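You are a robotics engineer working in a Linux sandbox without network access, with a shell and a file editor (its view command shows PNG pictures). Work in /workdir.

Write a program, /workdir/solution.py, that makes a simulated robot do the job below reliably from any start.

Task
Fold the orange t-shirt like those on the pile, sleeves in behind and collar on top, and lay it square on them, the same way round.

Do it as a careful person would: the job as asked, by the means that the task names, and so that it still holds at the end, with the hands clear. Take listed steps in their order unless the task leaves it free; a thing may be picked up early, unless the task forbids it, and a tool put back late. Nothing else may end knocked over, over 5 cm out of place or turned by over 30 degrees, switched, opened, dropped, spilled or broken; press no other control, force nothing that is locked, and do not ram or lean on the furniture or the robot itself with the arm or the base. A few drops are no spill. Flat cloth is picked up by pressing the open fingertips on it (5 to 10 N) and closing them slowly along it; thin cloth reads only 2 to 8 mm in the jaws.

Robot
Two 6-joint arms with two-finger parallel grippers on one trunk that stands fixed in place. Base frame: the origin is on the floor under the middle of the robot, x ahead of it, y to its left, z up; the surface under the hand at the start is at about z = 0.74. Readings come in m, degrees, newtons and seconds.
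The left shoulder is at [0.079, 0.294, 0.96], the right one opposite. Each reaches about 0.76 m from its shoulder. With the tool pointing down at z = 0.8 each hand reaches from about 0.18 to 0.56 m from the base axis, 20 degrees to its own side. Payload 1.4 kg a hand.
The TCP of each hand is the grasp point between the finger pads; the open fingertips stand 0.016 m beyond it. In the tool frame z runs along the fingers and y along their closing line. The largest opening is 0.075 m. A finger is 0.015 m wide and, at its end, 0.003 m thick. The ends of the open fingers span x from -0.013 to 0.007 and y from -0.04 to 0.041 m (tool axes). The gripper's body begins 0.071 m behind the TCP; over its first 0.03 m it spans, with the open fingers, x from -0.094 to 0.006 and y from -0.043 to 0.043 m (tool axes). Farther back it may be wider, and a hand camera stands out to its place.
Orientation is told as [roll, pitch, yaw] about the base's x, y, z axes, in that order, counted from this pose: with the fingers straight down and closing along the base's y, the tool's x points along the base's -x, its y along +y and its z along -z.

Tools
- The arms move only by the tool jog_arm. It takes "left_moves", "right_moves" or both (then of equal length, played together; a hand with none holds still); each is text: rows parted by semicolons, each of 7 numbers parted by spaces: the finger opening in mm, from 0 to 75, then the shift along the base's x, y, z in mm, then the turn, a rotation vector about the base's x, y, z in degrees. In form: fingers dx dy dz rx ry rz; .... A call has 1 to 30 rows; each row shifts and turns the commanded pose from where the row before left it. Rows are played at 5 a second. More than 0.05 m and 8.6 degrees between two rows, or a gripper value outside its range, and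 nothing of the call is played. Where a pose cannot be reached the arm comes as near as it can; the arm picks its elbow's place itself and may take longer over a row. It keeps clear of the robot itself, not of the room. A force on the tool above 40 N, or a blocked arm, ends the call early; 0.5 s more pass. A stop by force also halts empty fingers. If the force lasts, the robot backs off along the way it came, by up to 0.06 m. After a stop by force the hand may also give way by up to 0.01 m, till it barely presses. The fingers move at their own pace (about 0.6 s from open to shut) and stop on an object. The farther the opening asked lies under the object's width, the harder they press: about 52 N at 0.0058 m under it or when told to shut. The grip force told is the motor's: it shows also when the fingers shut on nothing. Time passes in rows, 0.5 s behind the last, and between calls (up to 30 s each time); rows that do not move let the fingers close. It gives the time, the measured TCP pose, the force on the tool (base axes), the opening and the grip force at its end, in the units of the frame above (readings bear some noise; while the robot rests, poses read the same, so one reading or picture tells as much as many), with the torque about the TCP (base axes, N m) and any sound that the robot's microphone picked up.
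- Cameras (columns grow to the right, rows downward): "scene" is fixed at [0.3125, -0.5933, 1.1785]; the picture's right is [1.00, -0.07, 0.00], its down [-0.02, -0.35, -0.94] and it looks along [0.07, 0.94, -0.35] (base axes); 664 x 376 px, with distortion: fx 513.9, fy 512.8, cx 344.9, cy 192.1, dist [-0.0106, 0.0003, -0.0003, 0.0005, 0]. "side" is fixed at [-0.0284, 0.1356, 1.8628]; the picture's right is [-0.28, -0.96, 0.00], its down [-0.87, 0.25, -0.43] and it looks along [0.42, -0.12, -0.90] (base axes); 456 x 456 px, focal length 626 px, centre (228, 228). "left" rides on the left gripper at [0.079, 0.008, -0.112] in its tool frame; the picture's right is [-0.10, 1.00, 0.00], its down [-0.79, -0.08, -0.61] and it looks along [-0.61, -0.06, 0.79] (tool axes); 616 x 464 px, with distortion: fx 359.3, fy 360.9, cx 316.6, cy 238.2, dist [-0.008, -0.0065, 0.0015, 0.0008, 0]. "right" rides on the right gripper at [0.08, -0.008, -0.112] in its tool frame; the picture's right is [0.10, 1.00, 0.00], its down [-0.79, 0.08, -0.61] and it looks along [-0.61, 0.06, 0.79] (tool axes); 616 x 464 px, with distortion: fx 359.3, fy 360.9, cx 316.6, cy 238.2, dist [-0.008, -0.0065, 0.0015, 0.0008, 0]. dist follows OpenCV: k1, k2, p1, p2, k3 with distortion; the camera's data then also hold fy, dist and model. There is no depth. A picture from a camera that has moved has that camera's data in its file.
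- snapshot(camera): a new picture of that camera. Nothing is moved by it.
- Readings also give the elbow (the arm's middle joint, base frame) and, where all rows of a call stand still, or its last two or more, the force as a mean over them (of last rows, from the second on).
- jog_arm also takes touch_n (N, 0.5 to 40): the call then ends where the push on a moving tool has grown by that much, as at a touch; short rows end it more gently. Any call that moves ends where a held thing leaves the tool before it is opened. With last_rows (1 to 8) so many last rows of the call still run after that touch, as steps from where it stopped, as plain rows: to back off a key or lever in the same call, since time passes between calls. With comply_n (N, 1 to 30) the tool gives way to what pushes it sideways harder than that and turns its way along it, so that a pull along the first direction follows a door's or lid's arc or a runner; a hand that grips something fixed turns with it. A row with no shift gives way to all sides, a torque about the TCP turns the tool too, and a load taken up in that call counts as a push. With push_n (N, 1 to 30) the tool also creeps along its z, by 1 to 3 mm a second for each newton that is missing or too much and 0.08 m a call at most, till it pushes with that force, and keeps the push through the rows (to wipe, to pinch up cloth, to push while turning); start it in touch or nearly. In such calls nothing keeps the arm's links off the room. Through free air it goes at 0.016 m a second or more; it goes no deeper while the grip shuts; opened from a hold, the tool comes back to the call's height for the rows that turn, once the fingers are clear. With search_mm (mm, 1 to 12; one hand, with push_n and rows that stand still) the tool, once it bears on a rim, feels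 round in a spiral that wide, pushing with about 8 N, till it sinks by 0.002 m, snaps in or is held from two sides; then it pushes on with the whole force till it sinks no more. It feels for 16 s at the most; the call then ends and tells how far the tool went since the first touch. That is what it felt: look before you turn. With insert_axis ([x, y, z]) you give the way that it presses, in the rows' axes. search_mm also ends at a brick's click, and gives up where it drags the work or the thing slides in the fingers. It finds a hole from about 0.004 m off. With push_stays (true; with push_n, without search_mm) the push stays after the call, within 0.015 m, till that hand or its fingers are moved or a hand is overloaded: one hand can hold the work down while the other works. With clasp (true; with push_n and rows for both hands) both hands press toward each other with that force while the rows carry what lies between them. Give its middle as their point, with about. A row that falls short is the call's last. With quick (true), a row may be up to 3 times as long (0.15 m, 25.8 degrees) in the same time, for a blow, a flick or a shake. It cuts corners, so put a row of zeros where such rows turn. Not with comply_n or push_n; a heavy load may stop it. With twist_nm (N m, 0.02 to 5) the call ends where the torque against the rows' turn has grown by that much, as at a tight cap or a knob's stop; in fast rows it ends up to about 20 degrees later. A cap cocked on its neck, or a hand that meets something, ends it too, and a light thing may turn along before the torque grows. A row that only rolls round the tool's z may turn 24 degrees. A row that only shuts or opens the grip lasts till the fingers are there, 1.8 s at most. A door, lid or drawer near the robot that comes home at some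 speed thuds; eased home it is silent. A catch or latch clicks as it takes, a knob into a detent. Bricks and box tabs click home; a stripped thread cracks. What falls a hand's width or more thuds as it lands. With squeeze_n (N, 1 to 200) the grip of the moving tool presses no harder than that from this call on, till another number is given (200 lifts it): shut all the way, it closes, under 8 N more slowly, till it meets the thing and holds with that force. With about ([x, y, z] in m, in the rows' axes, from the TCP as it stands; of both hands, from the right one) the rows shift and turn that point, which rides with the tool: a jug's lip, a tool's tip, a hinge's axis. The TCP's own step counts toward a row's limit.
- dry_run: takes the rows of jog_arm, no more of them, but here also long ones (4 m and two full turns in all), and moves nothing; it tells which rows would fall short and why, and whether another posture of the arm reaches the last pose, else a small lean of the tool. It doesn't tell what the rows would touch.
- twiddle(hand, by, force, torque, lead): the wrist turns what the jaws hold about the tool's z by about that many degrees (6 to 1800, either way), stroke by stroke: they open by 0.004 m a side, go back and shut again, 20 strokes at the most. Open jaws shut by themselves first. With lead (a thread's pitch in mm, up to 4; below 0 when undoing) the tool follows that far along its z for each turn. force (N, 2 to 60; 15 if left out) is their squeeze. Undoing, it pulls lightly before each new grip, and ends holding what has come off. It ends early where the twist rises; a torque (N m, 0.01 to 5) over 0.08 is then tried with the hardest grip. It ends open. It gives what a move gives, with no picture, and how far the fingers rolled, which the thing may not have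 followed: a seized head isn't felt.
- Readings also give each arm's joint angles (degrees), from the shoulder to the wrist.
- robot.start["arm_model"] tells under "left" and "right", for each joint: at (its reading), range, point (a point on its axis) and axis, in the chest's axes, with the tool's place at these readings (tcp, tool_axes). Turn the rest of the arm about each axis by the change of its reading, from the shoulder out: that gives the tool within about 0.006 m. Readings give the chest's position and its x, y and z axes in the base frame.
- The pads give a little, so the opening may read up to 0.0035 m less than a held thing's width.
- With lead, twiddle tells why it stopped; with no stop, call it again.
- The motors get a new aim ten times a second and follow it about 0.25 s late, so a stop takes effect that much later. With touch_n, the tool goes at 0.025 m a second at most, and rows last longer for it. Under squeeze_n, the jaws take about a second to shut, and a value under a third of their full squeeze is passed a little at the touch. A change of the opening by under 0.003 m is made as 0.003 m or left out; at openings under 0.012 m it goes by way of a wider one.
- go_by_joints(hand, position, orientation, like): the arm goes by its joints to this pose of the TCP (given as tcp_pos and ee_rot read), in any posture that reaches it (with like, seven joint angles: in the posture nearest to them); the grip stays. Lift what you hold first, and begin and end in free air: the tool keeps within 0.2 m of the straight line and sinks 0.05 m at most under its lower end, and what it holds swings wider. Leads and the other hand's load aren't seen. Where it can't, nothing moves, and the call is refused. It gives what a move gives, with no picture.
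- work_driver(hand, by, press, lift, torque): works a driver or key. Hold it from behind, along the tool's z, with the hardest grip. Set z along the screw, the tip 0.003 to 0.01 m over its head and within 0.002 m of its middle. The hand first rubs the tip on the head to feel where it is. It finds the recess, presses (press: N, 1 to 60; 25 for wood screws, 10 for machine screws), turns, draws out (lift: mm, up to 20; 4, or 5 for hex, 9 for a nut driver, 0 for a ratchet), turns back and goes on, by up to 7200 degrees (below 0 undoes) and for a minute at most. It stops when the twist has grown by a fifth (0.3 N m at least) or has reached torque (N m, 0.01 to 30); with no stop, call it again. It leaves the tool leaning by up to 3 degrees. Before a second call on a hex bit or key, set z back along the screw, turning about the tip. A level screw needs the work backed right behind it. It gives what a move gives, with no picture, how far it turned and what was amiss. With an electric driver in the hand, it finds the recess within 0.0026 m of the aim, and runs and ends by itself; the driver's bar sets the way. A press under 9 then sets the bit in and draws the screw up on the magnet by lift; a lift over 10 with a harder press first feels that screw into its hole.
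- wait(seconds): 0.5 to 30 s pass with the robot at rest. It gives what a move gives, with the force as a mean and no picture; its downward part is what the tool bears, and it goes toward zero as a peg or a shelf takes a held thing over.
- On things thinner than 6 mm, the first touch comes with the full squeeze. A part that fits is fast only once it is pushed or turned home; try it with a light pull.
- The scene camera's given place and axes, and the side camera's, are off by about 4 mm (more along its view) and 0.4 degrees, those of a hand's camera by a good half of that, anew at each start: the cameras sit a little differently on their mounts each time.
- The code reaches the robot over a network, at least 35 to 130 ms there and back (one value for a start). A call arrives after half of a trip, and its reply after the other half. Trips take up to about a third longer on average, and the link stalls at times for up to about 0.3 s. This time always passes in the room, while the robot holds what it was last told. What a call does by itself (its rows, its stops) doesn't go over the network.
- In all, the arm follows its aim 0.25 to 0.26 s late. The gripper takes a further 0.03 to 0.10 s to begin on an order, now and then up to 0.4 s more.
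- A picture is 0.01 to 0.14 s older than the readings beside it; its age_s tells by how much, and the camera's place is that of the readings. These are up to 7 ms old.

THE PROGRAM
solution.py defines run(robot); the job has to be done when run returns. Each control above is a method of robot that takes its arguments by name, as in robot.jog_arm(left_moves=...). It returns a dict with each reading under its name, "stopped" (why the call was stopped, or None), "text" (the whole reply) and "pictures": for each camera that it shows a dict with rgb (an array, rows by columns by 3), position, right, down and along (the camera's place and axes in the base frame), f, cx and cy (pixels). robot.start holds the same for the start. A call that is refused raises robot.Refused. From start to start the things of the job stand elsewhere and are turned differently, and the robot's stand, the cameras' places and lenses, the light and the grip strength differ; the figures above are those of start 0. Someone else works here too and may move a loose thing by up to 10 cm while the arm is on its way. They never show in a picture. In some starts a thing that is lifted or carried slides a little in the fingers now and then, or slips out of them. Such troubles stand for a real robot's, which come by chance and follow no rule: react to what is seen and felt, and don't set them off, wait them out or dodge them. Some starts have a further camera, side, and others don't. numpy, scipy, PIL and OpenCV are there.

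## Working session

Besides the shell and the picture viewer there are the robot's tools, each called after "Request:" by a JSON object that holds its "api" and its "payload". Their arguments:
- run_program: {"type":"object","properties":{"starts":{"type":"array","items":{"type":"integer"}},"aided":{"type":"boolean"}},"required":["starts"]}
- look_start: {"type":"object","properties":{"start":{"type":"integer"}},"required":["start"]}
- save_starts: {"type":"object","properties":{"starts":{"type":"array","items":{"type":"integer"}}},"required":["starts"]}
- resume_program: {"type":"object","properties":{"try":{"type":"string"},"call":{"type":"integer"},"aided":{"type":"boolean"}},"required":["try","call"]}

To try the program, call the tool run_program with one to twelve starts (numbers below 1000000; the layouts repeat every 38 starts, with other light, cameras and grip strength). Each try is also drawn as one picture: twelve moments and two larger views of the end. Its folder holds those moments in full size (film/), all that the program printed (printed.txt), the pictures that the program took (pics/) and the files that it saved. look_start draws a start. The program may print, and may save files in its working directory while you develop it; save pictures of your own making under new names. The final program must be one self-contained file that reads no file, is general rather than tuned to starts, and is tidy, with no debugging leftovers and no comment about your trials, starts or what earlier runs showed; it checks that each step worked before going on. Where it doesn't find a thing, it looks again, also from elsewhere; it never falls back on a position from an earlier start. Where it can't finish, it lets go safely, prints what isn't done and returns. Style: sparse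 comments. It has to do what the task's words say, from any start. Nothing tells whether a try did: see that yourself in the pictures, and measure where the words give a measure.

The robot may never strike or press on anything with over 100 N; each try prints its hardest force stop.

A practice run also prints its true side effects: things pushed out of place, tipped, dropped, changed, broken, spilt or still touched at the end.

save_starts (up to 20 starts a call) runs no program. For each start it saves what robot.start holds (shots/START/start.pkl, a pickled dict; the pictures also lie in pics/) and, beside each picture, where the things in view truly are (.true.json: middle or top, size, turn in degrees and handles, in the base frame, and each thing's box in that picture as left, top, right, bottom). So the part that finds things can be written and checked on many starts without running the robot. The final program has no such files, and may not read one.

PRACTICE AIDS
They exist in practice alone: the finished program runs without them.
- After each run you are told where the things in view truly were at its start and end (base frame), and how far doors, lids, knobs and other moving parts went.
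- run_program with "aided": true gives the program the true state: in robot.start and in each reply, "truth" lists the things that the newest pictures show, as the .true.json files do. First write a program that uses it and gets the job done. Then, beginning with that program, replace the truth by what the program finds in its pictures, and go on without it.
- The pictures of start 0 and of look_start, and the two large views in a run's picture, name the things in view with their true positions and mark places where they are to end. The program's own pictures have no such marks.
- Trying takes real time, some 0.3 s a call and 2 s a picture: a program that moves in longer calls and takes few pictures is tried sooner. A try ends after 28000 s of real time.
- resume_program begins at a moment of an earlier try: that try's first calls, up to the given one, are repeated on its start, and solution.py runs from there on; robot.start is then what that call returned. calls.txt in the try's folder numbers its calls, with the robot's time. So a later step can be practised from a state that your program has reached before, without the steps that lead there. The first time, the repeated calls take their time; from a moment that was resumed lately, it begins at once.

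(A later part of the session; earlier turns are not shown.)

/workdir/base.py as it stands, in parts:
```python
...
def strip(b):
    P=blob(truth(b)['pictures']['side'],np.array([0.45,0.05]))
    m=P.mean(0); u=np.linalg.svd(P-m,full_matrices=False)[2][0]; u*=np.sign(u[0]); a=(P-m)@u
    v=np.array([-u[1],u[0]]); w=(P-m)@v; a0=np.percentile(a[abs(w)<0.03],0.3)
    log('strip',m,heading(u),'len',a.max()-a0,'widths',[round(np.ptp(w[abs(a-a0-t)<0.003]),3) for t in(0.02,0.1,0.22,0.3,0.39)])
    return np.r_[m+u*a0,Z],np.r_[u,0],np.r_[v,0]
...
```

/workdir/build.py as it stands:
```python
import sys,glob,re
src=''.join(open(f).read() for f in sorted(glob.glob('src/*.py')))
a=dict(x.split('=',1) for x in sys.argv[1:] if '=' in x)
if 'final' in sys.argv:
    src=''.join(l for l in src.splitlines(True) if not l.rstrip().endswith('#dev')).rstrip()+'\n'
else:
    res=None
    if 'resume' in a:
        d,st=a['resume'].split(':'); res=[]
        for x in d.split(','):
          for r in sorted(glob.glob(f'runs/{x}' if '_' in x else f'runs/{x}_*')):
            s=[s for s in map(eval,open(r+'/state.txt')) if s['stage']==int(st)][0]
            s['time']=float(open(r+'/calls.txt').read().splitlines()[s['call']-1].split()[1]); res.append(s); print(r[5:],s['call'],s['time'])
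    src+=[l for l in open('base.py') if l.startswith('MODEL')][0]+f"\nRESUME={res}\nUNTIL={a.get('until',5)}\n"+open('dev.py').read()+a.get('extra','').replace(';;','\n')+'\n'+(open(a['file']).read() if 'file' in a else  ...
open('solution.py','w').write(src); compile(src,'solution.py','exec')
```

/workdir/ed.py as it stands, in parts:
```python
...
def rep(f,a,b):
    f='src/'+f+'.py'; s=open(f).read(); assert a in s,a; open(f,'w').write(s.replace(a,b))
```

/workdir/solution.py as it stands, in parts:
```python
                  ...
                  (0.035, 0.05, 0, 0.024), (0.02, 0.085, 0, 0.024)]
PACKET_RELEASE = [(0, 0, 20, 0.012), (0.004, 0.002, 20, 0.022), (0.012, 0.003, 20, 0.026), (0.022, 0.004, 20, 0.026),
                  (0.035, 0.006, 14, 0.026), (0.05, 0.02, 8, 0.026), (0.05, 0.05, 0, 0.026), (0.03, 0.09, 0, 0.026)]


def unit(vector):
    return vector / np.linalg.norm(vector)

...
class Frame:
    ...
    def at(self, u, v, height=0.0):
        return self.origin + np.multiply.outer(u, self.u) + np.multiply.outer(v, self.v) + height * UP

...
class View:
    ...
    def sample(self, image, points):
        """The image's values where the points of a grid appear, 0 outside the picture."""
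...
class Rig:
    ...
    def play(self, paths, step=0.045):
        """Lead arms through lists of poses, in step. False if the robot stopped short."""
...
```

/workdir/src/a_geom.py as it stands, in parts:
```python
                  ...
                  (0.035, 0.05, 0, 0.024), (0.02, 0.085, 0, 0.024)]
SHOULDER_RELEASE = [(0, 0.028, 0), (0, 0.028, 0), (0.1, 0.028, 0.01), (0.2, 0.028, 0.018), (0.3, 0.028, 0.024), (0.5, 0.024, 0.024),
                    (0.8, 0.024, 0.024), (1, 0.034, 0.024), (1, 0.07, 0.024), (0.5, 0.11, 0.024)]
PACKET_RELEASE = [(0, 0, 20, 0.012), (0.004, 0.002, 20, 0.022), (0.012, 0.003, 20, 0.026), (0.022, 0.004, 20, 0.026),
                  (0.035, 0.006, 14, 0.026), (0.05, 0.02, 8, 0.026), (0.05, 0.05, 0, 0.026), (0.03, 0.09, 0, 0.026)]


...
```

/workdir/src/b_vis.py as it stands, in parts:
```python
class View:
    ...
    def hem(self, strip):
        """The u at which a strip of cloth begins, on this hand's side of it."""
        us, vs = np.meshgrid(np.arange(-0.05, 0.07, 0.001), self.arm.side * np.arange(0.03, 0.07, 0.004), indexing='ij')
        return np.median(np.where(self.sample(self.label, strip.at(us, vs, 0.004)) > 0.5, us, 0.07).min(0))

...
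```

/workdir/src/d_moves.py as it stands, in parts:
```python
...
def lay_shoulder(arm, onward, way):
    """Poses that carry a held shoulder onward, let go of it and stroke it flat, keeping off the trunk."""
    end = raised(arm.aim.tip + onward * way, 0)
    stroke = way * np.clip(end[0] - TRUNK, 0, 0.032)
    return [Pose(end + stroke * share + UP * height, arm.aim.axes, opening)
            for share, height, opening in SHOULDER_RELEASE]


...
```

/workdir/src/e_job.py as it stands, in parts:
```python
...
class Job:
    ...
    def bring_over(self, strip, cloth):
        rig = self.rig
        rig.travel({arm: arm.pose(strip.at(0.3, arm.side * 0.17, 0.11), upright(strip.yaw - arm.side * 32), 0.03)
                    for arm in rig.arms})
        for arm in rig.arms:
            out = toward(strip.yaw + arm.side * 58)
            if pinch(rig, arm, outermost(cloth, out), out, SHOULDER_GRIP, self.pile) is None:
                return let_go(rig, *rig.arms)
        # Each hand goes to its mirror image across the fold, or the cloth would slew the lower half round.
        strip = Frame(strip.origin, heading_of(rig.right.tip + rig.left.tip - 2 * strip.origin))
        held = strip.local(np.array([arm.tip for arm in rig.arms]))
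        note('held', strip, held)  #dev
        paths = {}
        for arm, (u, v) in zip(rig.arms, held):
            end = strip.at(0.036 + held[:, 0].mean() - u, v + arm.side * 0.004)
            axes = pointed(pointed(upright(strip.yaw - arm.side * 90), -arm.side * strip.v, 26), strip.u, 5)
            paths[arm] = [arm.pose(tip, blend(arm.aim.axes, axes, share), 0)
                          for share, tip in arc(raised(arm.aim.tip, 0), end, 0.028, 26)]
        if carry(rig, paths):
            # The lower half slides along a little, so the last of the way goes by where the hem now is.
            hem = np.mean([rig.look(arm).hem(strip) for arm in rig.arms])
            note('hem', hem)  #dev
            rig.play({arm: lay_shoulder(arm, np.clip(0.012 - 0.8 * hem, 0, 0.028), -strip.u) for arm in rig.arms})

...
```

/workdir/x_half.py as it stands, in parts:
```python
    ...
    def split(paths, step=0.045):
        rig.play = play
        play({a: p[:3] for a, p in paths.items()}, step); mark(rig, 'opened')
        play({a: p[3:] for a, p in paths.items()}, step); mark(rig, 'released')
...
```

```bash
cd /workdir && cat src/c_arm.py; cat fin.py; cat z4.py; cat y4.py; cat ed.py
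```

```text
class Arm:
    """An arm's readings, the pose that it was last told, and what it can reach.

    Its wrist is skewed against the readings. Poses are true ones, except for `reading` and `command`.
    """

    def __init__(self, name, side, start):
        self.name, self.side = name, side
        self.skew, self.doubt = np.zeros(3), 3.0
        model, chest = start['arm_model'][name], np.array(start['chest position'])
        points, axes, roll = model['point'] + chest, np.array(model['tool_axes']).T, np.array(model['axis'][6])
        wrist = points[6] + roll * ((points[5] - points[6]) @ roll)
        tip = model['tcp'] + chest + axes @ FINGERTIPS
        self.base = raised(points[0], 0)
        self.shoulder = np.array([np.linalg.norm(flat(points[1] - points[0])), points[1, 2]])
        self.links = np.linalg.norm([points[3] - points[1], points[4] - points[3], wrist - points[4]], axis=1)
        self.to_wrist = axes.T @ (wrist - tip)
        zero = np.r_[np.array(model['at'])[[1, 3, 4]] - self.joints(tip, axes)[0][:3], 90, 0]
        self.ranges = np.array(model['range'])[[1, 3, 4, 5, 6]] - zero[:, None]
        self.read(start)
        self.command = self.reading

    def read(self, reply):
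        axes = Rotation.from_euler('xyz', reply[f'{self.name}_ee_rot'], degrees=True).as_matrix() @ FINGERS_DOWN
        self.reading = Pose(reply[f'{self.name}_tcp_pos'] + axes @ FINGERTIPS, axes, reply[f'{self.name}_width'])

    def error(self, reading, skew):
        """The hand's true shift and turn from a reading. An upright hand straight ahead has no shift."""
        fingers, level = reading.axes[:, 2], toward(self.bearing(reading.tip) + 90)
        hinges = np.array([level, unit(np.cross(level, fingers)), fingers])
        shift = np.radians(skew[0]) * WRIST_LEVER * (np.cross(level, fingers) + toward(0))
        return shift, Rotation.from_rotvec(skew @ hinges, degrees=True).as_matrix()

    def actual(self, reading):
        shift, swing = self.error(reading, self.skew)
        return Pose(reading.tip + shift, swing @ reading.axes, reading.opening)

    def told(self, pose):
        """The reading at which the hand truly has a pose."""
        reading = pose
        for _ in range(3):
            shift, swing = self.error(reading, self.skew)
            reading = Pose(pose.tip - shift, swing.T @ pose.axes, pose.opening)
        return reading

    @property
    def tip(self):
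        return self.actual(self.reading).tip

    @property
    def aim(self):
        return self.actual(self.command)

    def holds(self, least=0.0007):
        return least < self.reading.opening < 0.016

    def radius(self, point):
        return np.linalg.norm(flat(point - self.base), axis=-1)

    def bearing(self, point):
        return heading_of(point - self.base)

    def joints(self, tip, axes):
        """The five outer joints' angles for a pose, and how much the arm could still stretch."""
        wrist, fingers = tip + axes @ self.to_wrist, axes[:, 2]
        outward = unit(flat(wrist - self.base))
        across = np.cross(UP, outward)
        link = unit(fingers - across * (fingers @ across))
        knuckle = wrist - self.links[2] * link
        span = np.array([(knuckle - self.base) @ outward, knuckle[2]]) - self.shoulder
        upper, fore, length = *self.links[:2], np.linalg.norm(span)
        lift = np.arctan2(*span) - np.arccos(np.clip((upper**2 + length**2 - fore**2) / (2 * upper * length), -1, 1))
        elbow = np.arccos(np.clip((length**2 - upper**2 - fore**2) / (2 * upper * fore), -1, 1))
        pitch = np.arctan2(link @ outward, link[2]) % (2 * np.pi) - lift - elbow
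        level = np.cross(np.cross(link, across), fingers)
        level *= np.sign(level @ across)
        roll = np.arctan2(np.cross(level, axes[:, 1]) @ fingers, level @ axes[:, 1])
        return np.degrees([lift, elbow, pitch, np.arcsin(fingers @ across), roll]), upper + fore - length

    def cramped(self, reading):
        """Whether the hand's camera would meet the arm's base, which is taken for a cone."""
        camera = reading.tip + reading.axes @ CAMERA
        return self.radius(camera) + 0.3 * (camera[2] - TABLE) < CAMERA_ROOM

    def reaches(self, pose):
        reading = self.told(pose)
        angles, stretch = self.joints(reading.tip, reading.axes)
        free = np.abs(angles - self.ranges.mean(1)) < np.ptp(self.ranges, axis=1) / 2 - 4
        clear = max(pose.tip[2] - TABLE, 0) + pose.axes[2] @ CAMERA > 0.028
        return stretch > 0.017 and free.all() and clear and not self.cramped(reading)

    def pose(self, tip, axes, opening, about=None):
        """A pose within reach: leaned (about an axis, if that will do), and falling short if need be."""
        outward = toward(self.bearing(tip))
        if self.cramped(self.told(Pose(tip, axes, opening))):
            note('CRAMPED', self.name, tip)  #dev
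            outward, about = -outward, None
        level = np.cross(outward, UP)
        for short in np.arange(0, 0.2, 0.004):
            for axis in ([] if about is None or short else [about * np.copysign(1, about @ level)]) + [level]:
                for angle in np.arange(0, 56, 1.5):
                    pose = Pose(tip - short * outward, turn(axis, angle) @ axes, opening)
                    if self.reaches(pose):
                        if short: note('SHORT', self.name, tip, short)  #dev
                        return pose
        note('UNREACHABLE', self.name, tip)  #dev
        return Pose(tip, axes, opening)

    def sink(self, point):
        """How far under a surface the fingertips have to be sent to press with about 7 N."""
        return np.clip(0.14 * self.radius(point) ** 2, 0.006, 0.0224)

    def row(self, command):
        last, self.command = self.command, command
        shift = command.tip - last.tip - (command.axes - last.axes) @ FINGERTIPS
        swing = Rotation.from_matrix(command.axes @ last.axes.T).as_rotvec(degrees=True)
        return ' '.join(f'{value:.3f}' for value in (np.clip(command.opening * 1000, 0, 75), *shift * 1000, *swing))


def between(first, second, share):
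    return Pose(first.tip + (second.tip - first.tip) * share, blend(first.axes, second.axes, share),
                first.opening + (second.opening - first.opening) * share)


def rows_between(first, second, step):
    angle = np.degrees(Rotation.from_matrix(second.axes @ first.axes.T).magnitude())
    return max(1, int(np.ceil(max(np.linalg.norm(second.tip - first.tip) / step, angle / 8))))


class Rig:
    """Both arms and the cameras."""

    def __init__(self, robot):
        self.robot = robot
        self.arms = self.right, self.left = Arm('right', -1, robot.start), Arm('left', 1, robot.start)
        self.fixed_cameras = [name for name in robot.start['pictures'] if name not in ('left', 'right')]

    def play(self, paths, step=0.045):
        """Lead arms through lists of poses, in step. False if the robot stopped short."""
        rows = {arm: [arm.command] for arm in paths}
        for poses in zip(*(map(arm.told, path) for arm, path in paths.items())):
            count = max(rows_between(rows[arm][-1], pose, step) for arm, pose in zip(paths, poses))
            for arm, pose in zip(paths, poses):
                rows[arm] += [between(rows[arm][-1], pose, share) for share in shares(count)]
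        for first in range(1, max(map(len, rows.values())), 30):
            reply = self.robot.jog_arm(**{f'{arm.name}_moves': '; '.join(map(arm.row, rows[arm][first:first + 30]))
                                          for arm in paths})
            for arm in self.arms:
                arm.read(reply)
            trace(self, paths, reply)  #dev
            if reply['stopped']:
                for arm in paths:
                    arm.command = arm.reading._replace(opening=arm.command.opening)
                return False
            # A row that falls short ends the call, and the command stays that far short of it.
            missed = re.findall(r'(left|right) hand out of reach.*?row (\d+).*?short by ([\d.]+) m', reply['text'])
            if missed:
                row, short = first + int(missed[0][1]) - 1, {name: float(length) for name, _, length in missed}
                for arm in paths:
                    before, target = rows[arm][row - 1:row + 1]
                    share = short.get(arm.name, 0) / max(np.linalg.norm(target.tip - before.tip), 1e-3)
                    arm.command = between(target, before, min(share, 1))
                note('AIM', missed)  #dev
                return False
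        return True

    def go(self, poses, step=0.045):
        return self.play({arm: [pose, pose] for arm, pose in poses.items()}, step)

    def travel(self, poses, height=0.09):
        """Go to poses through free air, at a height at least, and never turning the wrist the long way."""
        paths = {}
        for arm, pose in poses.items():
            start, end = (p._replace(tip=raised(p.tip, max(p.tip[2] - TABLE, height))) for p in (arm.aim, pose))
            middle = between(start, end, 0.5)
            if rows_between(start, end, 1) > 12:
                middle = middle._replace(axes=upright(arm.bearing(middle.tip)))
            start, middle, end = (arm.pose(*p) for p in (start, middle, end))
            paths[arm] = [start, middle, end, pose]
        if not (self.play(paths) or self.go(poses)):
            raise Trouble('an arm could not get where it had to go')

    def settle(self, tips, tolerance=0.002):
        """Work the fingertips to their places, in x and y, against the joints' friction."""
        for gain in (1, 0.8, 0.6, 0.5):
            errors = {arm: flat(tip - arm.tip) for arm, tip in tips.items()}
            poses = {arm: [arm.aim._replace(tip=arm.aim.tip + gain * error.clip(-0.02, 0.02))]
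                     for arm, error in errors.items() if np.linalg.norm(error) > tolerance}
            if not poses or not self.play(poses, 0.012):
                break

    def look(self, arm):
        reply = self.robot.snapshot(camera=arm.name)
        keep(arm, reply)  #dev
        return View(reply['pictures'][arm.name], arm)

    def look_round(self):
        return [View(self.robot.snapshot(camera=name)['pictures'][name]) for name in self.fixed_cameras]

    def park(self, *arms):
        self.travel({arm: arm.pose(np.array([0.32, arm.side * 0.36, TABLE + 0.19]), upright(-arm.side * 30), 0)
                     for arm in arms})

    def make_room(self, arm):
        self.park(self.left if arm is self.right else self.right)

    def survey(self, middle):
        """Both hands' views of the table round a point, from its left and its right."""
        above, aside = raised(middle, 0.19), np.array([0.05, 0.22, 0])
        self.travel({arm: arm.pose(above + arm.side * aside, upright(-arm.side * 82), 0) for arm in self.arms})
        return [self.look(arm) for arm in self.arms]

    def overlook(self, point, heading, height):
        """The right hand's view from above a point."""
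        self.travel({self.right: self.right.pose(raised(point, height), upright(heading), 0.075)}, 0.12)
        return self.look(self.right)


# last hand picture of each final-build run
import sys,glob,cv2,numpy as np
from lk import dirs,save,tag
ims=[]; i=int(sys.argv[2]) if len(sys.argv)>2 else -1
for d in dirs(sys.argv[1]):
    f=sorted(glob.glob(d+'/pics/*_right.png'))[i]; im=cv2.imread(f)[::-1,::-1][130:464,130:500]
    ims.append(tag(np.ascontiguousarray(im),d[14:]))
save(ims,4)
from y4 import *
from multiprocessing import Pool
def parts(self,pile):
    shade = np.log(self.rgb.astype(np.float32) @ np.float32([1, 0, 2.5]) + 20)
    cloth = cv2.morphologyEx(self.cloth, cv2.MORPH_CLOSE, np.ones((15, 15)))
    us, vs = np.meshgrid(np.arange(-0.16, 0, 0.001), np.arange(-0.06, 0.061, 0.004), indexing='ij')
    S=[];O=[]
    for yaw in np.arange(-22, 22.1, 0.5):
        frame = Frame(pile.origin, pile.yaw+yaw)
        level, inside = (self.sample(image, frame.at(us, vs, PILE_TOP + 0.008)) for image in (shade, cloth))
        shadow = np.clip(level[12:] - level[6:-6], 0, 0.4) * inside[:-12]
        outline = 0.1 * inside[8:-4] * (1 - inside[4:-8])
        for L,x in ((S,shadow),(O,outline)):
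            L.append(np.sort(cv2.GaussianBlur(x.astype(np.float32), (1, 0), 0, sigmaY=1.5), axis=1)[:, :20].mean(1))
    S,O=np.array(S),np.array(O); u=us[6:-6,0]+HALF_LENGTH
    i,j=np.unravel_index(S.argmax(),S.shape); k,l=np.unravel_index(O.argmax(),O.shape)
    false=S[:,np.abs(u-u[j])>0.025].max() if S.max()>0.1 else S[:,u>0.015].max()
    return 'S %.2f u %3.0f y %3.0f O %.3f u %3.0f F %.2f'%(S.max(),u[j]*1000,i/2-22,O.max(),u[l]*1000,false)
def one(d):
    pile,F=over(d); return d[5:].replace('_start',':').ljust(10)+' | '.join(parts(V(f),pile) for f in F)
if __name__=='__main__':
    print('\n'.join(Pool(4).map(one,dirs(sys.argv[1]))))
# fold_edge on the pictures over the pile of final-build runs (skew unknown, taken as 0)
from lk import *
def V(f):
    p=json.load(open(f[:-4]+'.json')); p['rgb']=cv2.imread(f)[...,::-1].copy(); return View(p,A(dict(name='right',skew=np.zeros(3),tip=np.array(p['position'])-0.13*UP,axes=FINGERS_DOWN)))
def over(d):
    F=sorted(glob.glob(d+'/pics/*_right.png')); z=[json.load(open(f[:-4]+'.json'))['position'][2] for f in F]
    low=[i for i in range(len(F)) if z[i]<1.02]; i=low[-1]
    j=max(k for k in range(i) if z[k]>1.03)
    v=V(F[j]); g=Frame(v.place+0.17*unit(flat(-v.axes[2]))*0,0)
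    pile=match([v],PILE,search([v],PILE,Frame(v.place,0),0.25,45))[0]
    return pile,F[i+1:]
if __name__=='__main__':
  for d in dirs(sys.argv[1]):
    pile,F=over(d); out=[]
    for f in F:
        v=V(f); fold,c=v.fold_edge(pile); l,r=v.sides(fold); m=pile.local(fold.at(HALF_LENGTH,(l-r)/2))*1000
        out.append('u %3.0f v %3.0f yaw %3.0f c %.2f W %.0f'%(*m,fold.yaw-pile.yaw,c,(l+r)*1000))
    print(d[5:].replace('_start',':'),' | '.join(out))
def sub(f,a,b,new):
    f='src/'+f+'.py'; s=open(f).read(); i=s.index(a); j=s.index(b,i) if b else len(s); open(f,'w').write(s[:i]+new+s[j:])
def rep(f,a,b):
    f='src/'+f+'.py'; s=open(f).read(); assert a in s,a; open(f,'w').write(s.replace(a,b))
```

```bash
cd /workdir && cp -r src src_082 && python3 - <<'E'
from ed import *
rep('e_job',"""            rig.play({arm: lay_shoulder(arm, np.clip(0.012 - 0.8 * hem, 0, 0.028), -strip.u) for arm in rig.arms})""",
"""            rig.play({arm: lay_shoulder(arm, np.clip(0.018 - 0.8 * hem, 0, 0.033), -strip.u) for arm in rig.arms})""")
rep('a_geom',"""SHOULDER_RELEASE = [(0, 0.028, 0), (0, 0.028, 0), (0.1, 0.028, 0.01), (0.2, 0.028, 0.018), (0.3, 0.028, 0.024), (0.5, 0.024, 0.024),
                    (0.8, 0.024, 0.024), (1, 0.034, 0.024), (1, 0.07, 0.024), (0.5, 0.11, 0.024)]
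PACKET_RELEASE = [(0, 0, 20, 0.012), (0.004, 0.002, 20, 0.022), (0.012, 0.003, 20, 0.026), (0.022, 0.004, 20, 0.026),
                  (0.035, 0.006, 14, 0.026), (0.05, 0.02, 8, 0.026), (0.05, 0.05, 0, 0.026), (0.03, 0.09, 0, 0.026)]
""","""PACKET_RELEASE = [(0, 0, 20, 0.012), (0.004, 0.002, 20, 0.022), (0.012, 0.003, 20, 0.026), (0.022, 0.004, 20, 0.026),
                  (0.035, 0.006, 14, 0.026), (0.05, 0.02, 8, 0.026), (0.05, 0.05, 0, 0.026), (0.03, 0.09, 0, 0.026)]
# The same for a shoulder: share of the stroke, height, opening.
SHOULDER_RELEASE = [(0, 0.028, 0), (0, 0.028, 0), (0.1, 0.028, 0.01), (0.2, 0.028, 0.018), (0.3, 0.028, 0.024),
                    (0.5, 0.024, 0.024), (0.8, 0.024, 0.024), (1, 0.034, 0.024), (1, 0.07, 0.024), (0.5, 0.11, 0.024)]
""")
rep('b_vis',"""        us, vs = np.meshgrid(np.arange(-0.05, 0.07, 0.001), self.arm.side * np.arange(0.03, 0.07, 0.004), indexing='ij')
        return np.median(np.where(self.sample(self.label, strip.at(us, vs, 0.004)) > 0.5, us, 0.07).min(0))""",
"""        us, vs = np.meshgrid(np.arange(-0.05, 0.07, 0.001), self.arm.side * np.arange(0.03, 0.07, 0.004))
        return np.median(np.where(self.sample(self.label, strip.at(us, vs, 0.004)) > 0.5, us, 0.07).min(1))""")
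E
python3 build.py final && awk 'length>120' solution.py; wc -l solution.py; grep -n "#dev\|note(\|peek(" solution.py; python3 -m pyflakes solution.py 2>/dev/null; cp solution.py final_083.py
```

```text
1063 solution.py
```

Request:
{"api": "run_program", "payload": {"starts": [20900,20903,20906,20909,20911,20913,20916,20919,20924,20928,20932,20937]}}

```text
start 20900: the program ran to its end; ended at 261 s after 149 calls; force stops 0; side effects: none; picture: runs/083_start20900/film.png
truly, at the start (base frame, m): orange t-shirt middle [0.538, 0.072, 0.742], its own corners (two of the hem, then the upper outer ends) [[0.327, -0.12, 0.742], [0.289, 0.211, 0.742], [0.624, 0.335, 0.743], [0.68, -0.166, 0.743]], the middle of its top edge [0.74, 0.094, 0.742], 100% lying open; folded orange t-shirt middle [0.42, -0.393, 0.771], turned -118.0 degrees; folded orange t-shirt middle [0.428, -0.39, 0.75], turned -120.0 degrees
truly, at the end (base frame, m): orange t-shirt middle [0.412, -0.391, 0.794], its own corners (two of the hem, then the upper outer ends) [[0.5, -0.429, 0.791], [0.479, -0.456, 0.79], [0.412, -0.38, 0.787], [0.422, -0.436, 0.795]], the middle of its top edge [0.514, -0.436, 0.788], 27% lying open; folded orange t-shirt middle [0.42, -0.393, 0.771], turned -118.0 degrees; folded orange t-shirt middle [0.429, -0.39, 0.75], turned -120.0 degrees

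start 20903: the program ran to its end; ended at 262 s after 163 calls; force stops 0; side effects: none; picture: runs/083_start20903/film.png
truly, at the start (base frame, m): orange t-shirt middle [0.431, -0.034, 0.742], its own corners (two of the hem, then the upper outer ends) [[0.189, -0.185, 0.742], [0.211, 0.147, 0.742], [0.563, 0.21, 0.743], [0.528, -0.294, 0.743]], the middle of its top edge [0.633, -0.048, 0.742], 100% lying open; folded orange t-shirt middle [0.403, -0.506, 0.771], turned -88.0 degrees; folded orange t-shirt middle [0.413, -0.502, 0.75], turned -91.0 degrees
truly, at the end (base frame, m): orange t-shirt middle [0.398, -0.505, 0.793], its own corners (two of the hem, then the upper outer ends) [[0.498, -0.485, 0.79], [0.494, -0.517, 0.79], [0.418, -0.471, 0.791], [0.415, -0.524, 0.793]], the middle of its top edge [0.505, -0.501, 0.79], 29% lying open; folded orange t-shirt middle [0.404, -0.506, 0.771], turned -88.0 degrees; folded orange t-shirt middle [0.415, -0.502, 0.75], turned -91.0 degrees

start 20906: the program ran to its end; ended at 261 s after 157 calls; force stops 0; side effects: none; picture: runs/083_start20906/film.png
truly, at the start (base frame, m): orange t-shirt middle [0.546, -0.097, 0.742], its own corners (two of the hem, then the upper outer ends) [[0.371, -0.323, 0.742], [0.277, -0.003, 0.742], [0.584, 0.177, 0.743], [0.728, -0.307, 0.743]], the middle of its top edge [0.74, -0.04, 0.742], 100% lying open; folded orange t-shirt middle [0.511, -0.57, 0.771], turned -114.0 degrees; folded orange t-shirt middle [0.52, -0.565, 0.75], turned -116.0 degrees
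truly, at the end (base frame, m): orange t-shirt middle [0.509, -0.568, 0.793], its own corners (two of the hem, then the upper outer ends) [[0.615, -0.587, 0.79], [0.592, -0.624, 0.79], [0.529, -0.566, 0.786], [0.54, -0.613, 0.799]], the middle of its top edge [0.598, -0.615, 0.792], 29% lying open; folded orange t-shirt middle [0.513, -0.571, 0.771], turned -114.0 degrees; folded orange t-shirt middle [0.522, -0.566, 0.75], turned -117.0 degrees

start 20909: the program ran to its end; ended at 260 s after 150 calls; force stops 0; side effects: none; picture: runs/083_start20909/film.png
truly, at the start (base frame, m): orange t-shirt middle [0.513, -0.02, 0.742], its own corners (two of the hem, then the upper outer ends) [[0.257, -0.146, 0.742], [0.312, 0.183, 0.742], [0.668, 0.21, 0.743], [0.584, -0.288, 0.743]], the middle of its top edge [0.713, -0.054, 0.742], 100% lying open; folded orange t-shirt middle [0.421, -0.48, 0.771], turned -71.0 degrees; folded orange t-shirt middle [0.429, -0.47, 0.75], turned -74.0 degrees
truly, at the end (base frame, m): orange t-shirt middle [0.409, -0.484, 0.793], its own corners (two of the hem, then the upper outer ends) [[0.493, -0.451, 0.79], [0.5, -0.483, 0.79], [0.441, -0.493, 0.787], [0.458, -0.502, 0.796]], the middle of its top edge [0.506, -0.445, 0.789], 28% lying open; folded orange t-shirt middle [0.423, -0.48, 0.771], turned -71.0 degrees; folded orange t-shirt middle [0.432, -0.469, 0.75], turned -74.0 degrees

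start 20911: the program ran to its end; ended at 253 s after 154 calls; force stops 0; side effects: none; picture: runs/083_start20911/film.png
truly, at the start (base frame, m): orange t-shirt middle [0.531, 0.111, 0.742], its own corners (two of the hem, then the upper outer ends) [[0.354, -0.113, 0.742], [0.263, 0.207, 0.742], [0.572, 0.385, 0.743], [0.71, -0.101, 0.743]], the middle of its top edge [0.726, 0.166, 0.742], 100% lying open; folded orange t-shirt middle [0.474, -0.38, 0.771], turned -112.0 degrees; folded orange t-shirt middle [0.483, -0.376, 0.75], turned -115.0 degrees
truly, at the end (base frame, m): orange t-shirt middle [0.467, -0.382, 0.793], its own corners (two of the hem, then the upper outer ends) [[0.565, -0.401, 0.791], [0.556, -0.435, 0.792], [0.488, -0.344, 0.791], [0.489, -0.431, 0.795]], the middle of its top edge [0.559, -0.427, 0.792], 26% lying open; folded orange t-shirt middle [0.475, -0.38, 0.771], turned -112.0 degrees; folded orange t-shirt middle [0.484, -0.376, 0.75], turned -114.0 degrees

start 20913: the program ran to its end; ended at 274 s after 161 calls; force stops 0; side effects: none; picture: runs/083_start20913/film.png
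truly, at the start (base frame, m): orange t-shirt middle [0.474, 0.11, 0.742], its own corners (two of the hem, then the upper outer ends) [[0.248, -0.064, 0.742], [0.237, 0.269, 0.742], [0.581, 0.366, 0.743], [0.597, -0.138, 0.743]], the middle of its top edge [0.677, 0.117, 0.742], 100% lying open; folded orange t-shirt middle [0.47, -0.344, 0.771], turned -79.0 degrees; folded orange t-shirt middle [0.481, -0.332, 0.75], turned -82.0 degrees
truly, at the end (base frame, m): orange t-shirt middle [0.462, -0.352, 0.794], its own corners (two of the hem, then the upper outer ends) [[0.563, -0.333, 0.791], [0.557, -0.353, 0.791], [0.471, -0.281, 0.794], [0.514, -0.387, 0.795]], the middle of its top edge [0.564, -0.331, 0.795], 26% lying open; folded orange t-shirt middle [0.472, -0.345, 0.771], turned -79.0 degrees; folded orange t-shirt middle [0.482, -0.332, 0.75], turned -82.0 degrees

start 20916: the program ran to its end; ended at 263 s after 157 calls; force stops 0; side effects: none; picture: runs/083_start20916/film.png
truly, at the start (base frame, m): orange t-shirt middle [0.466, 0.088, 0.742], its own corners (two of the hem, then the upper outer ends) [[0.206, -0.03, 0.742], [0.272, 0.296, 0.742], [0.628, 0.313, 0.743], [0.529, -0.182, 0.743]], the middle of its top edge [0.665, 0.048, 0.742], 100% lying open; folded orange t-shirt middle [0.415, -0.418, 0.771], turned -88.0 degrees; folded orange t-shirt middle [0.425, -0.413, 0.75], turned -90.0 degrees
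truly, at the end (base frame, m): orange t-shirt middle [0.405, -0.419, 0.794], its own corners (two of the hem, then the upper outer ends) [[0.505, -0.401, 0.791], [0.508, -0.439, 0.791], [0.422, -0.402, 0.797], [0.405, -0.414, 0.803]], the middle of its top edge [0.513, -0.409, 0.792], 28% lying open; folded orange t-shirt middle [0.416, -0.417, 0.771], turned -88.0 degrees; folded orange t-shirt middle [0.427, -0.412, 0.75], turned -90.0 degrees

start 20919: the program ran to its end; ended at 252 s after 149 calls; force stops 0; side effects: none; picture: runs/083_start20919/film.png
truly, at the start (base frame, m): orange t-shirt middle [0.477, 0.116, 0.742], its own corners (two of the hem, then the upper outer ends) [[0.288, -0.099, 0.742], [0.214, 0.226, 0.742], [0.532, 0.387, 0.743], [0.645, -0.105, 0.743]], the middle of its top edge [0.675, 0.161, 0.742], 100% lying open; folded orange t-shirt middle [0.398, -0.341, 0.771], turned -87.0 degrees; folded orange t-shirt middle [0.409, -0.335, 0.75], turned -89.0 degrees
truly, at the end (base frame, m): orange t-shirt middle [0.388, -0.343, 0.793], its own corners (two of the hem, then the upper outer ends) [[0.492, -0.323, 0.791], [0.499, -0.355, 0.792], [0.397, -0.275, 0.792], [0.412, -0.38, 0.795]], the middle of its top edge [0.491, -0.337, 0.791], 27% lying open; folded orange t-shirt middle [0.399, -0.341, 0.771], turned -87.0 degrees; folded orange t-shirt middle [0.411, -0.335, 0.75], turned -89.0 degrees

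start 20924: the program ran to its end; ended at 253 s after 152 calls; force stops 0; side effects: none; picture: runs/083_start20924/film.png
truly, at the start (base frame, m): orange t-shirt middle [0.531, -0.07, 0.742], its own corners (two of the hem, then the upper outer ends) [[0.321, -0.263, 0.742], [0.281, 0.067, 0.742], [0.615, 0.194, 0.743], [0.675, -0.307, 0.743]], the middle of its top edge [0.732, -0.046, 0.742], 100% lying open; folded orange t-shirt middle [0.447, -0.489, 0.771], turned -109.0 degrees; folded orange t-shirt middle [0.456, -0.487, 0.75], turned -111.0 degrees
truly, at the end (base frame, m): orange t-shirt middle [0.451, -0.489, 0.793], its own corners (two of the hem, then the upper outer ends) [[0.549, -0.51, 0.791], [0.534, -0.54, 0.79], [0.48, -0.46, 0.791], [0.466, -0.526, 0.796]], the middle of its top edge [0.551, -0.526, 0.79], 27% lying open; folded orange t-shirt middle [0.451, -0.491, 0.771], turned -109.0 degrees; folded orange t-shirt middle [0.46, -0.488, 0.75], turned -112.0 degrees

start 20928: the program ran to its end; ended at 241 s after 146 calls; force stops 0; side effects: none; picture: runs/083_start20928/film.png
truly, at the start (base frame, m): orange t-shirt middle [0.496, -0.025, 0.742], its own corners (two of the hem, then the upper outer ends) [[0.286, -0.218, 0.742], [0.246, 0.113, 0.742], [0.58, 0.239, 0.743], [0.64, -0.262, 0.743]], the middle of its top edge [0.697, -0.001, 0.742], 100% lying open; folded orange t-shirt middle [0.425, -0.506, 0.771], turned -88.0 degrees; folded orange t-shirt middle [0.435, -0.502, 0.75], turned -91.0 degrees
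truly, at the end (base frame, m): orange t-shirt middle [0.424, -0.507, 0.793], its own corners (two of the hem, then the upper outer ends) [[0.519, -0.482, 0.791], [0.518, -0.516, 0.79], [0.436, -0.537, 0.79], [0.463, -0.535, 0.804]], the middle of its top edge [0.529, -0.497, 0.789], 27% lying open; folded orange t-shirt middle [0.426, -0.507, 0.771], turned -88.0 degrees; folded orange t-shirt middle [0.436, -0.502, 0.75], turned -91.0 degrees

start 20932: the program ran to its end; ended at 263 s after 148 calls; force stops 0; side effects: none; picture: runs/083_start20932/film.png
truly, at the start (base frame, m): orange t-shirt middle [0.448, -0.113, 0.742], its own corners (two of the hem, then the upper outer ends) [[0.197, -0.248, 0.742], [0.24, 0.082, 0.742], [0.594, 0.123, 0.743], [0.529, -0.378, 0.743]], the middle of its top edge [0.649, -0.139, 0.742], 100% lying open; folded orange t-shirt middle [0.429, -0.522, 0.771], turned -64.0 degrees; folded orange t-shirt middle [0.436, -0.517, 0.75], turned -66.0 degrees
truly, at the end (base frame, m): orange t-shirt middle [0.424, -0.528, 0.793], its own corners (two of the hem, then the upper outer ends) [[0.507, -0.465, 0.797], [0.518, -0.49, 0.79], [0.432, -0.507, 0.787], [0.451, -0.543, 0.798]], the middle of its top edge [0.521, -0.487, 0.793], 29% lying open; folded orange t-shirt middle [0.429, -0.523, 0.771], turned -64.0 degrees; folded orange t-shirt middle [0.436, -0.517, 0.75], turned -67.0 degrees

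start 20937: the program ran to its end; ended at 279 s after 165 calls; force stops 0; side effects: none; picture: runs/083_start20937/film.png
truly, at the start (base frame, m): orange t-shirt middle [0.55, 0.126, 0.742], its own corners (two of the hem, then the upper outer ends) [[0.345, -0.072, 0.742], [0.297, 0.257, 0.742], [0.627, 0.392, 0.743], [0.7, -0.107, 0.743]], the middle of its top edge [0.751, 0.155, 0.742], 100% lying open; folded orange t-shirt middle [0.452, -0.298, 0.771], turned -99.0 degrees; folded orange t-shirt middle [0.462, -0.301, 0.75], turned -101.0 degrees
truly, at the end (base frame, m): orange t-shirt middle [0.444, -0.303, 0.793], its own corners (two of the hem, then the upper outer ends) [[0.552, -0.307, 0.797], [0.545, -0.335, 0.791], [0.415, -0.361, 0.792], [0.442, -0.311, 0.803]], the middle of its top edge [0.545, -0.318, 0.793], 27% lying open; folded orange t-shirt middle [0.454, -0.299, 0.771], turned -98.0 degrees; folded orange t-shirt middle [0.463, -0.301, 0.75], turned -101.0 degrees
```

```bash
cd /workdir && for d in runs/083_*; do echo -n "$d: "; cat $d/printed.txt | tr '\n' ' '; echo; done; python3 fin.py 083; ls runs/083_start20900; cat lk.py
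```

```text
runs/083_start20900: 
runs/083_start20903: 
runs/083_start20906: 
runs/083_start20909: 
runs/083_start20911: 
runs/083_start20913: 
runs/083_start20916: 
runs/083_start20919: 
runs/083_start20924: 
runs/083_start20928: 
runs/083_start20932: 
runs/083_start20937: 
calls.txt
film
film.png
pics
printed.txt
solution.py
# rectified mosaics of kept hand views:  python3 lk.py RUN cols "selector" "x=,y=,res=,h="
import sys,glob,pickle,json,os
exec(open('src/a_geom.py').read()); exec(open('src/b_vis.py').read())
exec(open('src/c_arm.py').read())
class A(Arm):
    def __init__(s,k): s.name=k['name']; s.side=1 if s.name=='left' else -1; s.base=np.array([0.06,0.3*s.side,0.74]); s.skew=k['skew']; s.doubt=1; s.reading=Pose(k.get('rtip',k['tip']),k['axes'],0)
def dirs(a): return sum([sorted(glob.glob(f'runs/{x}' if '_' in x else f'runs/{x}_*'),key=lambda d:int(d.split('start')[1].split('_')[0])) for x in a.split(',')],[])
def kept(d):
    K=pickle.load(open(d+'/kept.pkl','rb')); F=[f for f in sorted(glob.glob(d+'/pics/*.png')) if f[-8:-4] in('left','ight') and '/000_' not in f][-len(K):]
    for k,f in zip(K,F): k['file']=f
    return K
def view(k):
    p=json.load(open(k['file'][:-4]+'.json')); p['rgb']=cv2.imread(k['file'])[...,::-1].copy(); v=View(p,A(k)); v.k=k; return v
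def surveys(K): return [(a,b) for a,b in zip(K,K[1:]) if a['name']=='right' and b['name']=='left' and b['n']==a['n']+1 and a['tip'][2]>0.9]
def mosaic(vs,x=(0.72,0.16),y=(0.32,-0.32),res=0.002,h=0.004):
    X,Y=np.meshgrid(np.arange(*x,-res),np.arange(*y,-res),indexing='ij'); P=np.stack([X,Y,X*0+TABLE+h],-1); mid=np.mean([v.reading.tip[1] for v in vs])
    w=np.array([np.abs(v.sample(v.label,P))*(2+v.arm.side*np.sign(Y-mid))+0.01*v.sample(v.rgb,P).max(2)/255 for v in vs]).argmax(0)
    return np.take_along_axis(np.array([v.sample(v.rgb,P) for v in vs]),w[None,...,None],0)[0][...,::-1].copy()
def save(ims,cols):
    if os.path.exists('tmp/s.png'): os.remove('tmp/s.png')
    while len(ims)%cols: ims.append(ims[0]*0)
    cv2.imwrite('tmp/s.png',np.vstack([np.hstack(ims[i:i+cols]) for i in range(0,len(ims),cols)]))
def tag(im,t): cv2.putText(im,t,(3,13),0,0.45,(0,110,0),1,cv2.LINE_AA); return im
if __name__=='__main__':
    a=sys.argv[1:]; kw=eval('dict('+(a[3] if len(a)>3 else '')+')'); ims=[]
    for d in dirs(a[0]):
        S=surveys(kept(d))
        for p in eval('S'+a[2]): ims.append(tag(mosaic([view(k) for k in p],**kw),f"{d[14:]} #{p[0]['n']}"))
    save(ims,int(a[1]))
```

View /workdir/tmp/s.png

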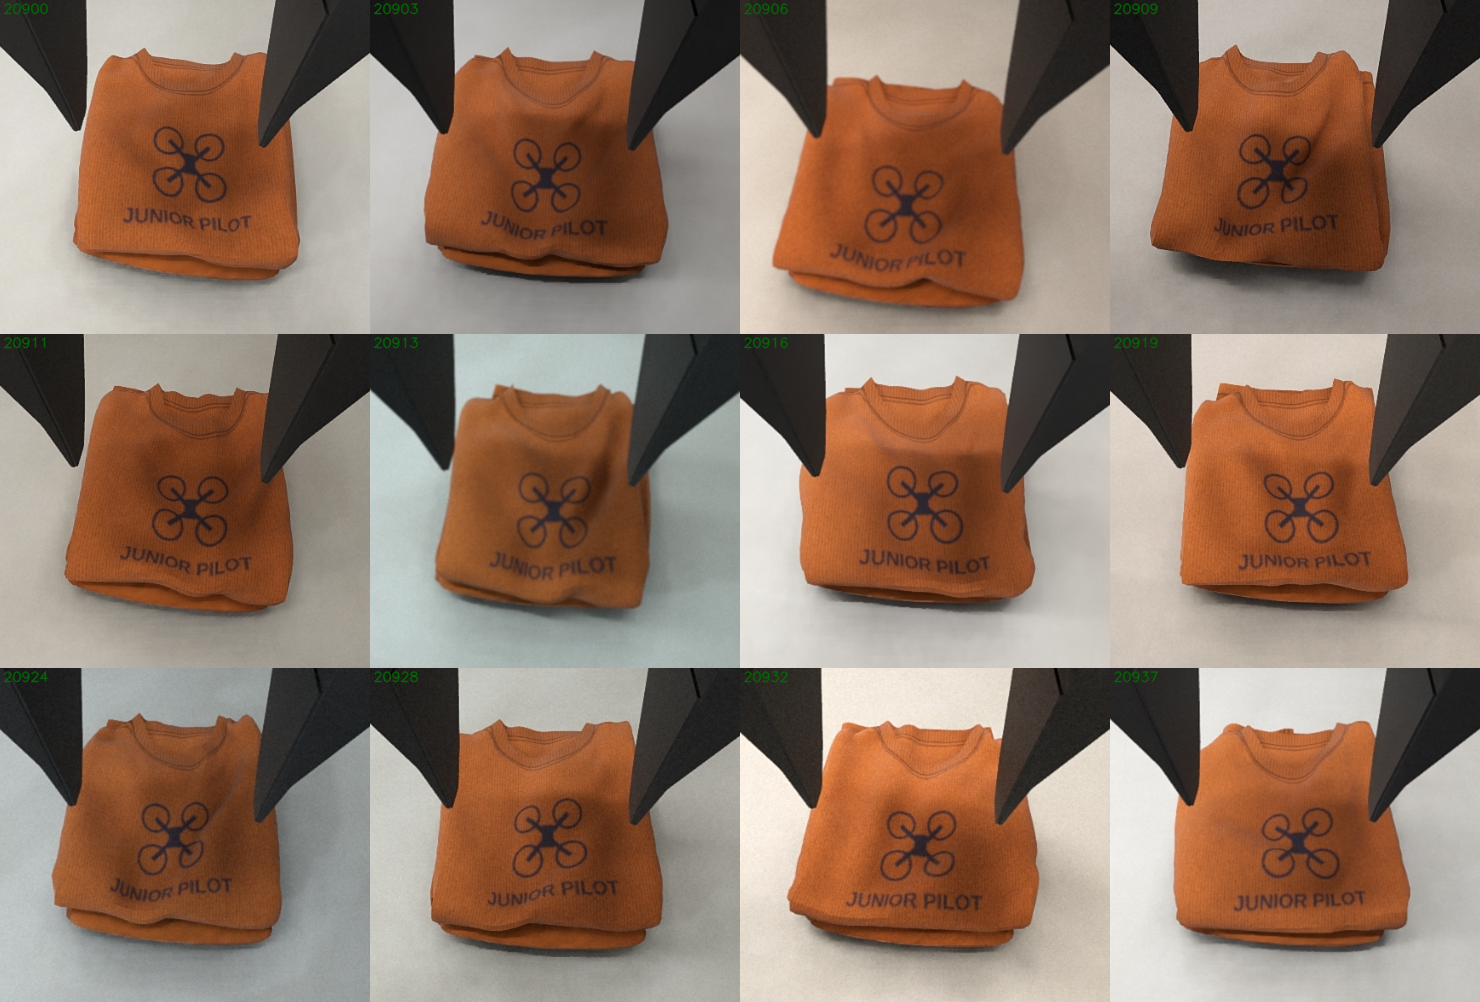

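```bash
cd /workdir && cat > ev.py <<'E'
# rows: start mx my h1x h1y h2x h2y nx ny px py yaw
import sys,numpy as np
for l in sys.stdin:
    if not l.strip(): continue
    s,*x=map(float,l.split()); m,h1,h2,n,p=np.array(x[:10]).reshape(5,2); a=np.radians(x[10]+90)
    R=np.array([[np.cos(a),np.sin(a)],[-np.sin(a),np.cos(a)]]); f=lambda q:R@(q-p)
    M,H,N=f(m),f((h1+h2)/2),f(n)
    print('%d middle u %3.0f v %3.0f | hem u %3.0f v %3.0f | neck u %3.0f v %3.0f | over %3.0f'%(s,*M,*H,*N,N[0]-H[0]))
E
python3 ev.py <<'E'
20900 412 -391 500 -429 479 -456 514 -436 420 -393 -118
20903 398 -505 498 -485 494 -517 505 -501 404 -506 -88
20906 509 -568 615 -587 592 -624 598 -615 513 -571 -114
20909 409 -484 493 -451 500 -483 506 -445 423 -480 -71
20911 467 -382 565 -401 556 -435 559 -427 475 -380 -112
20913 462 -352 563 -333 557 -353 564 -331 472 -345 -79
20916 405 -419 505 -401 508 -439 513 -409 416 -417 -88
20919 388 -343 492 -323 499 -355 491 -337 399 -341 -87
20924 451 -489 549 -510 534 -540 551 -526 451 -491 -109
20928 424 -507 519 -482 518 -516 529 -497 426 -507 -88
20932 424 -528 507 -465 518 -490 521 -487 429 -523 -64
20937 444 -303 552 -307 545 -335 545 -318 454 -299 -98
E
```

```text
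20900 middle u  -8 v  -2 | hem u  85 v -11 | neck u 103 v   6 | over  19
20903 middle u  -6 v   1 | hem u  92 v   2 | neck u 101 v   1 | over   9
20906 middle u  -5 v   1 | hem u  97 v   5 | neck u  96 v  -6 | over  -1
20909 middle u -15 v   1 | hem u  74 v -12 | neck u  90 v   6 | over  16
20911 middle u  -7 v  -5 | hem u  94 v  -3 | neck u  95 v -12 | over   2
20913 middle u -11 v  -5 | hem u  87 v -15 | neck u  93 v  -4 | over   6
20916 middle u -11 v  -2 | hem u  90 v  -6 | neck u  97 v   5 | over   7
20919 middle u -11 v  -1 | hem u  96 v  -3 | neck u  92 v  -1 | over  -4
20924 middle u  -1 v   2 | hem u  97 v  -3 | neck u 106 v  -1 | over   9
20928 middle u  -2 v   0 | hem u  93 v   5 | neck u 103 v   6 | over  11
20932 middle u  -7 v  -2 | hem u  95 v   4 | neck u  98 v  -8 | over   3
20937 middle u  -9 v  -5 | hem u  97 v  -9 | neck u  93 v  -6 | over  -4
```

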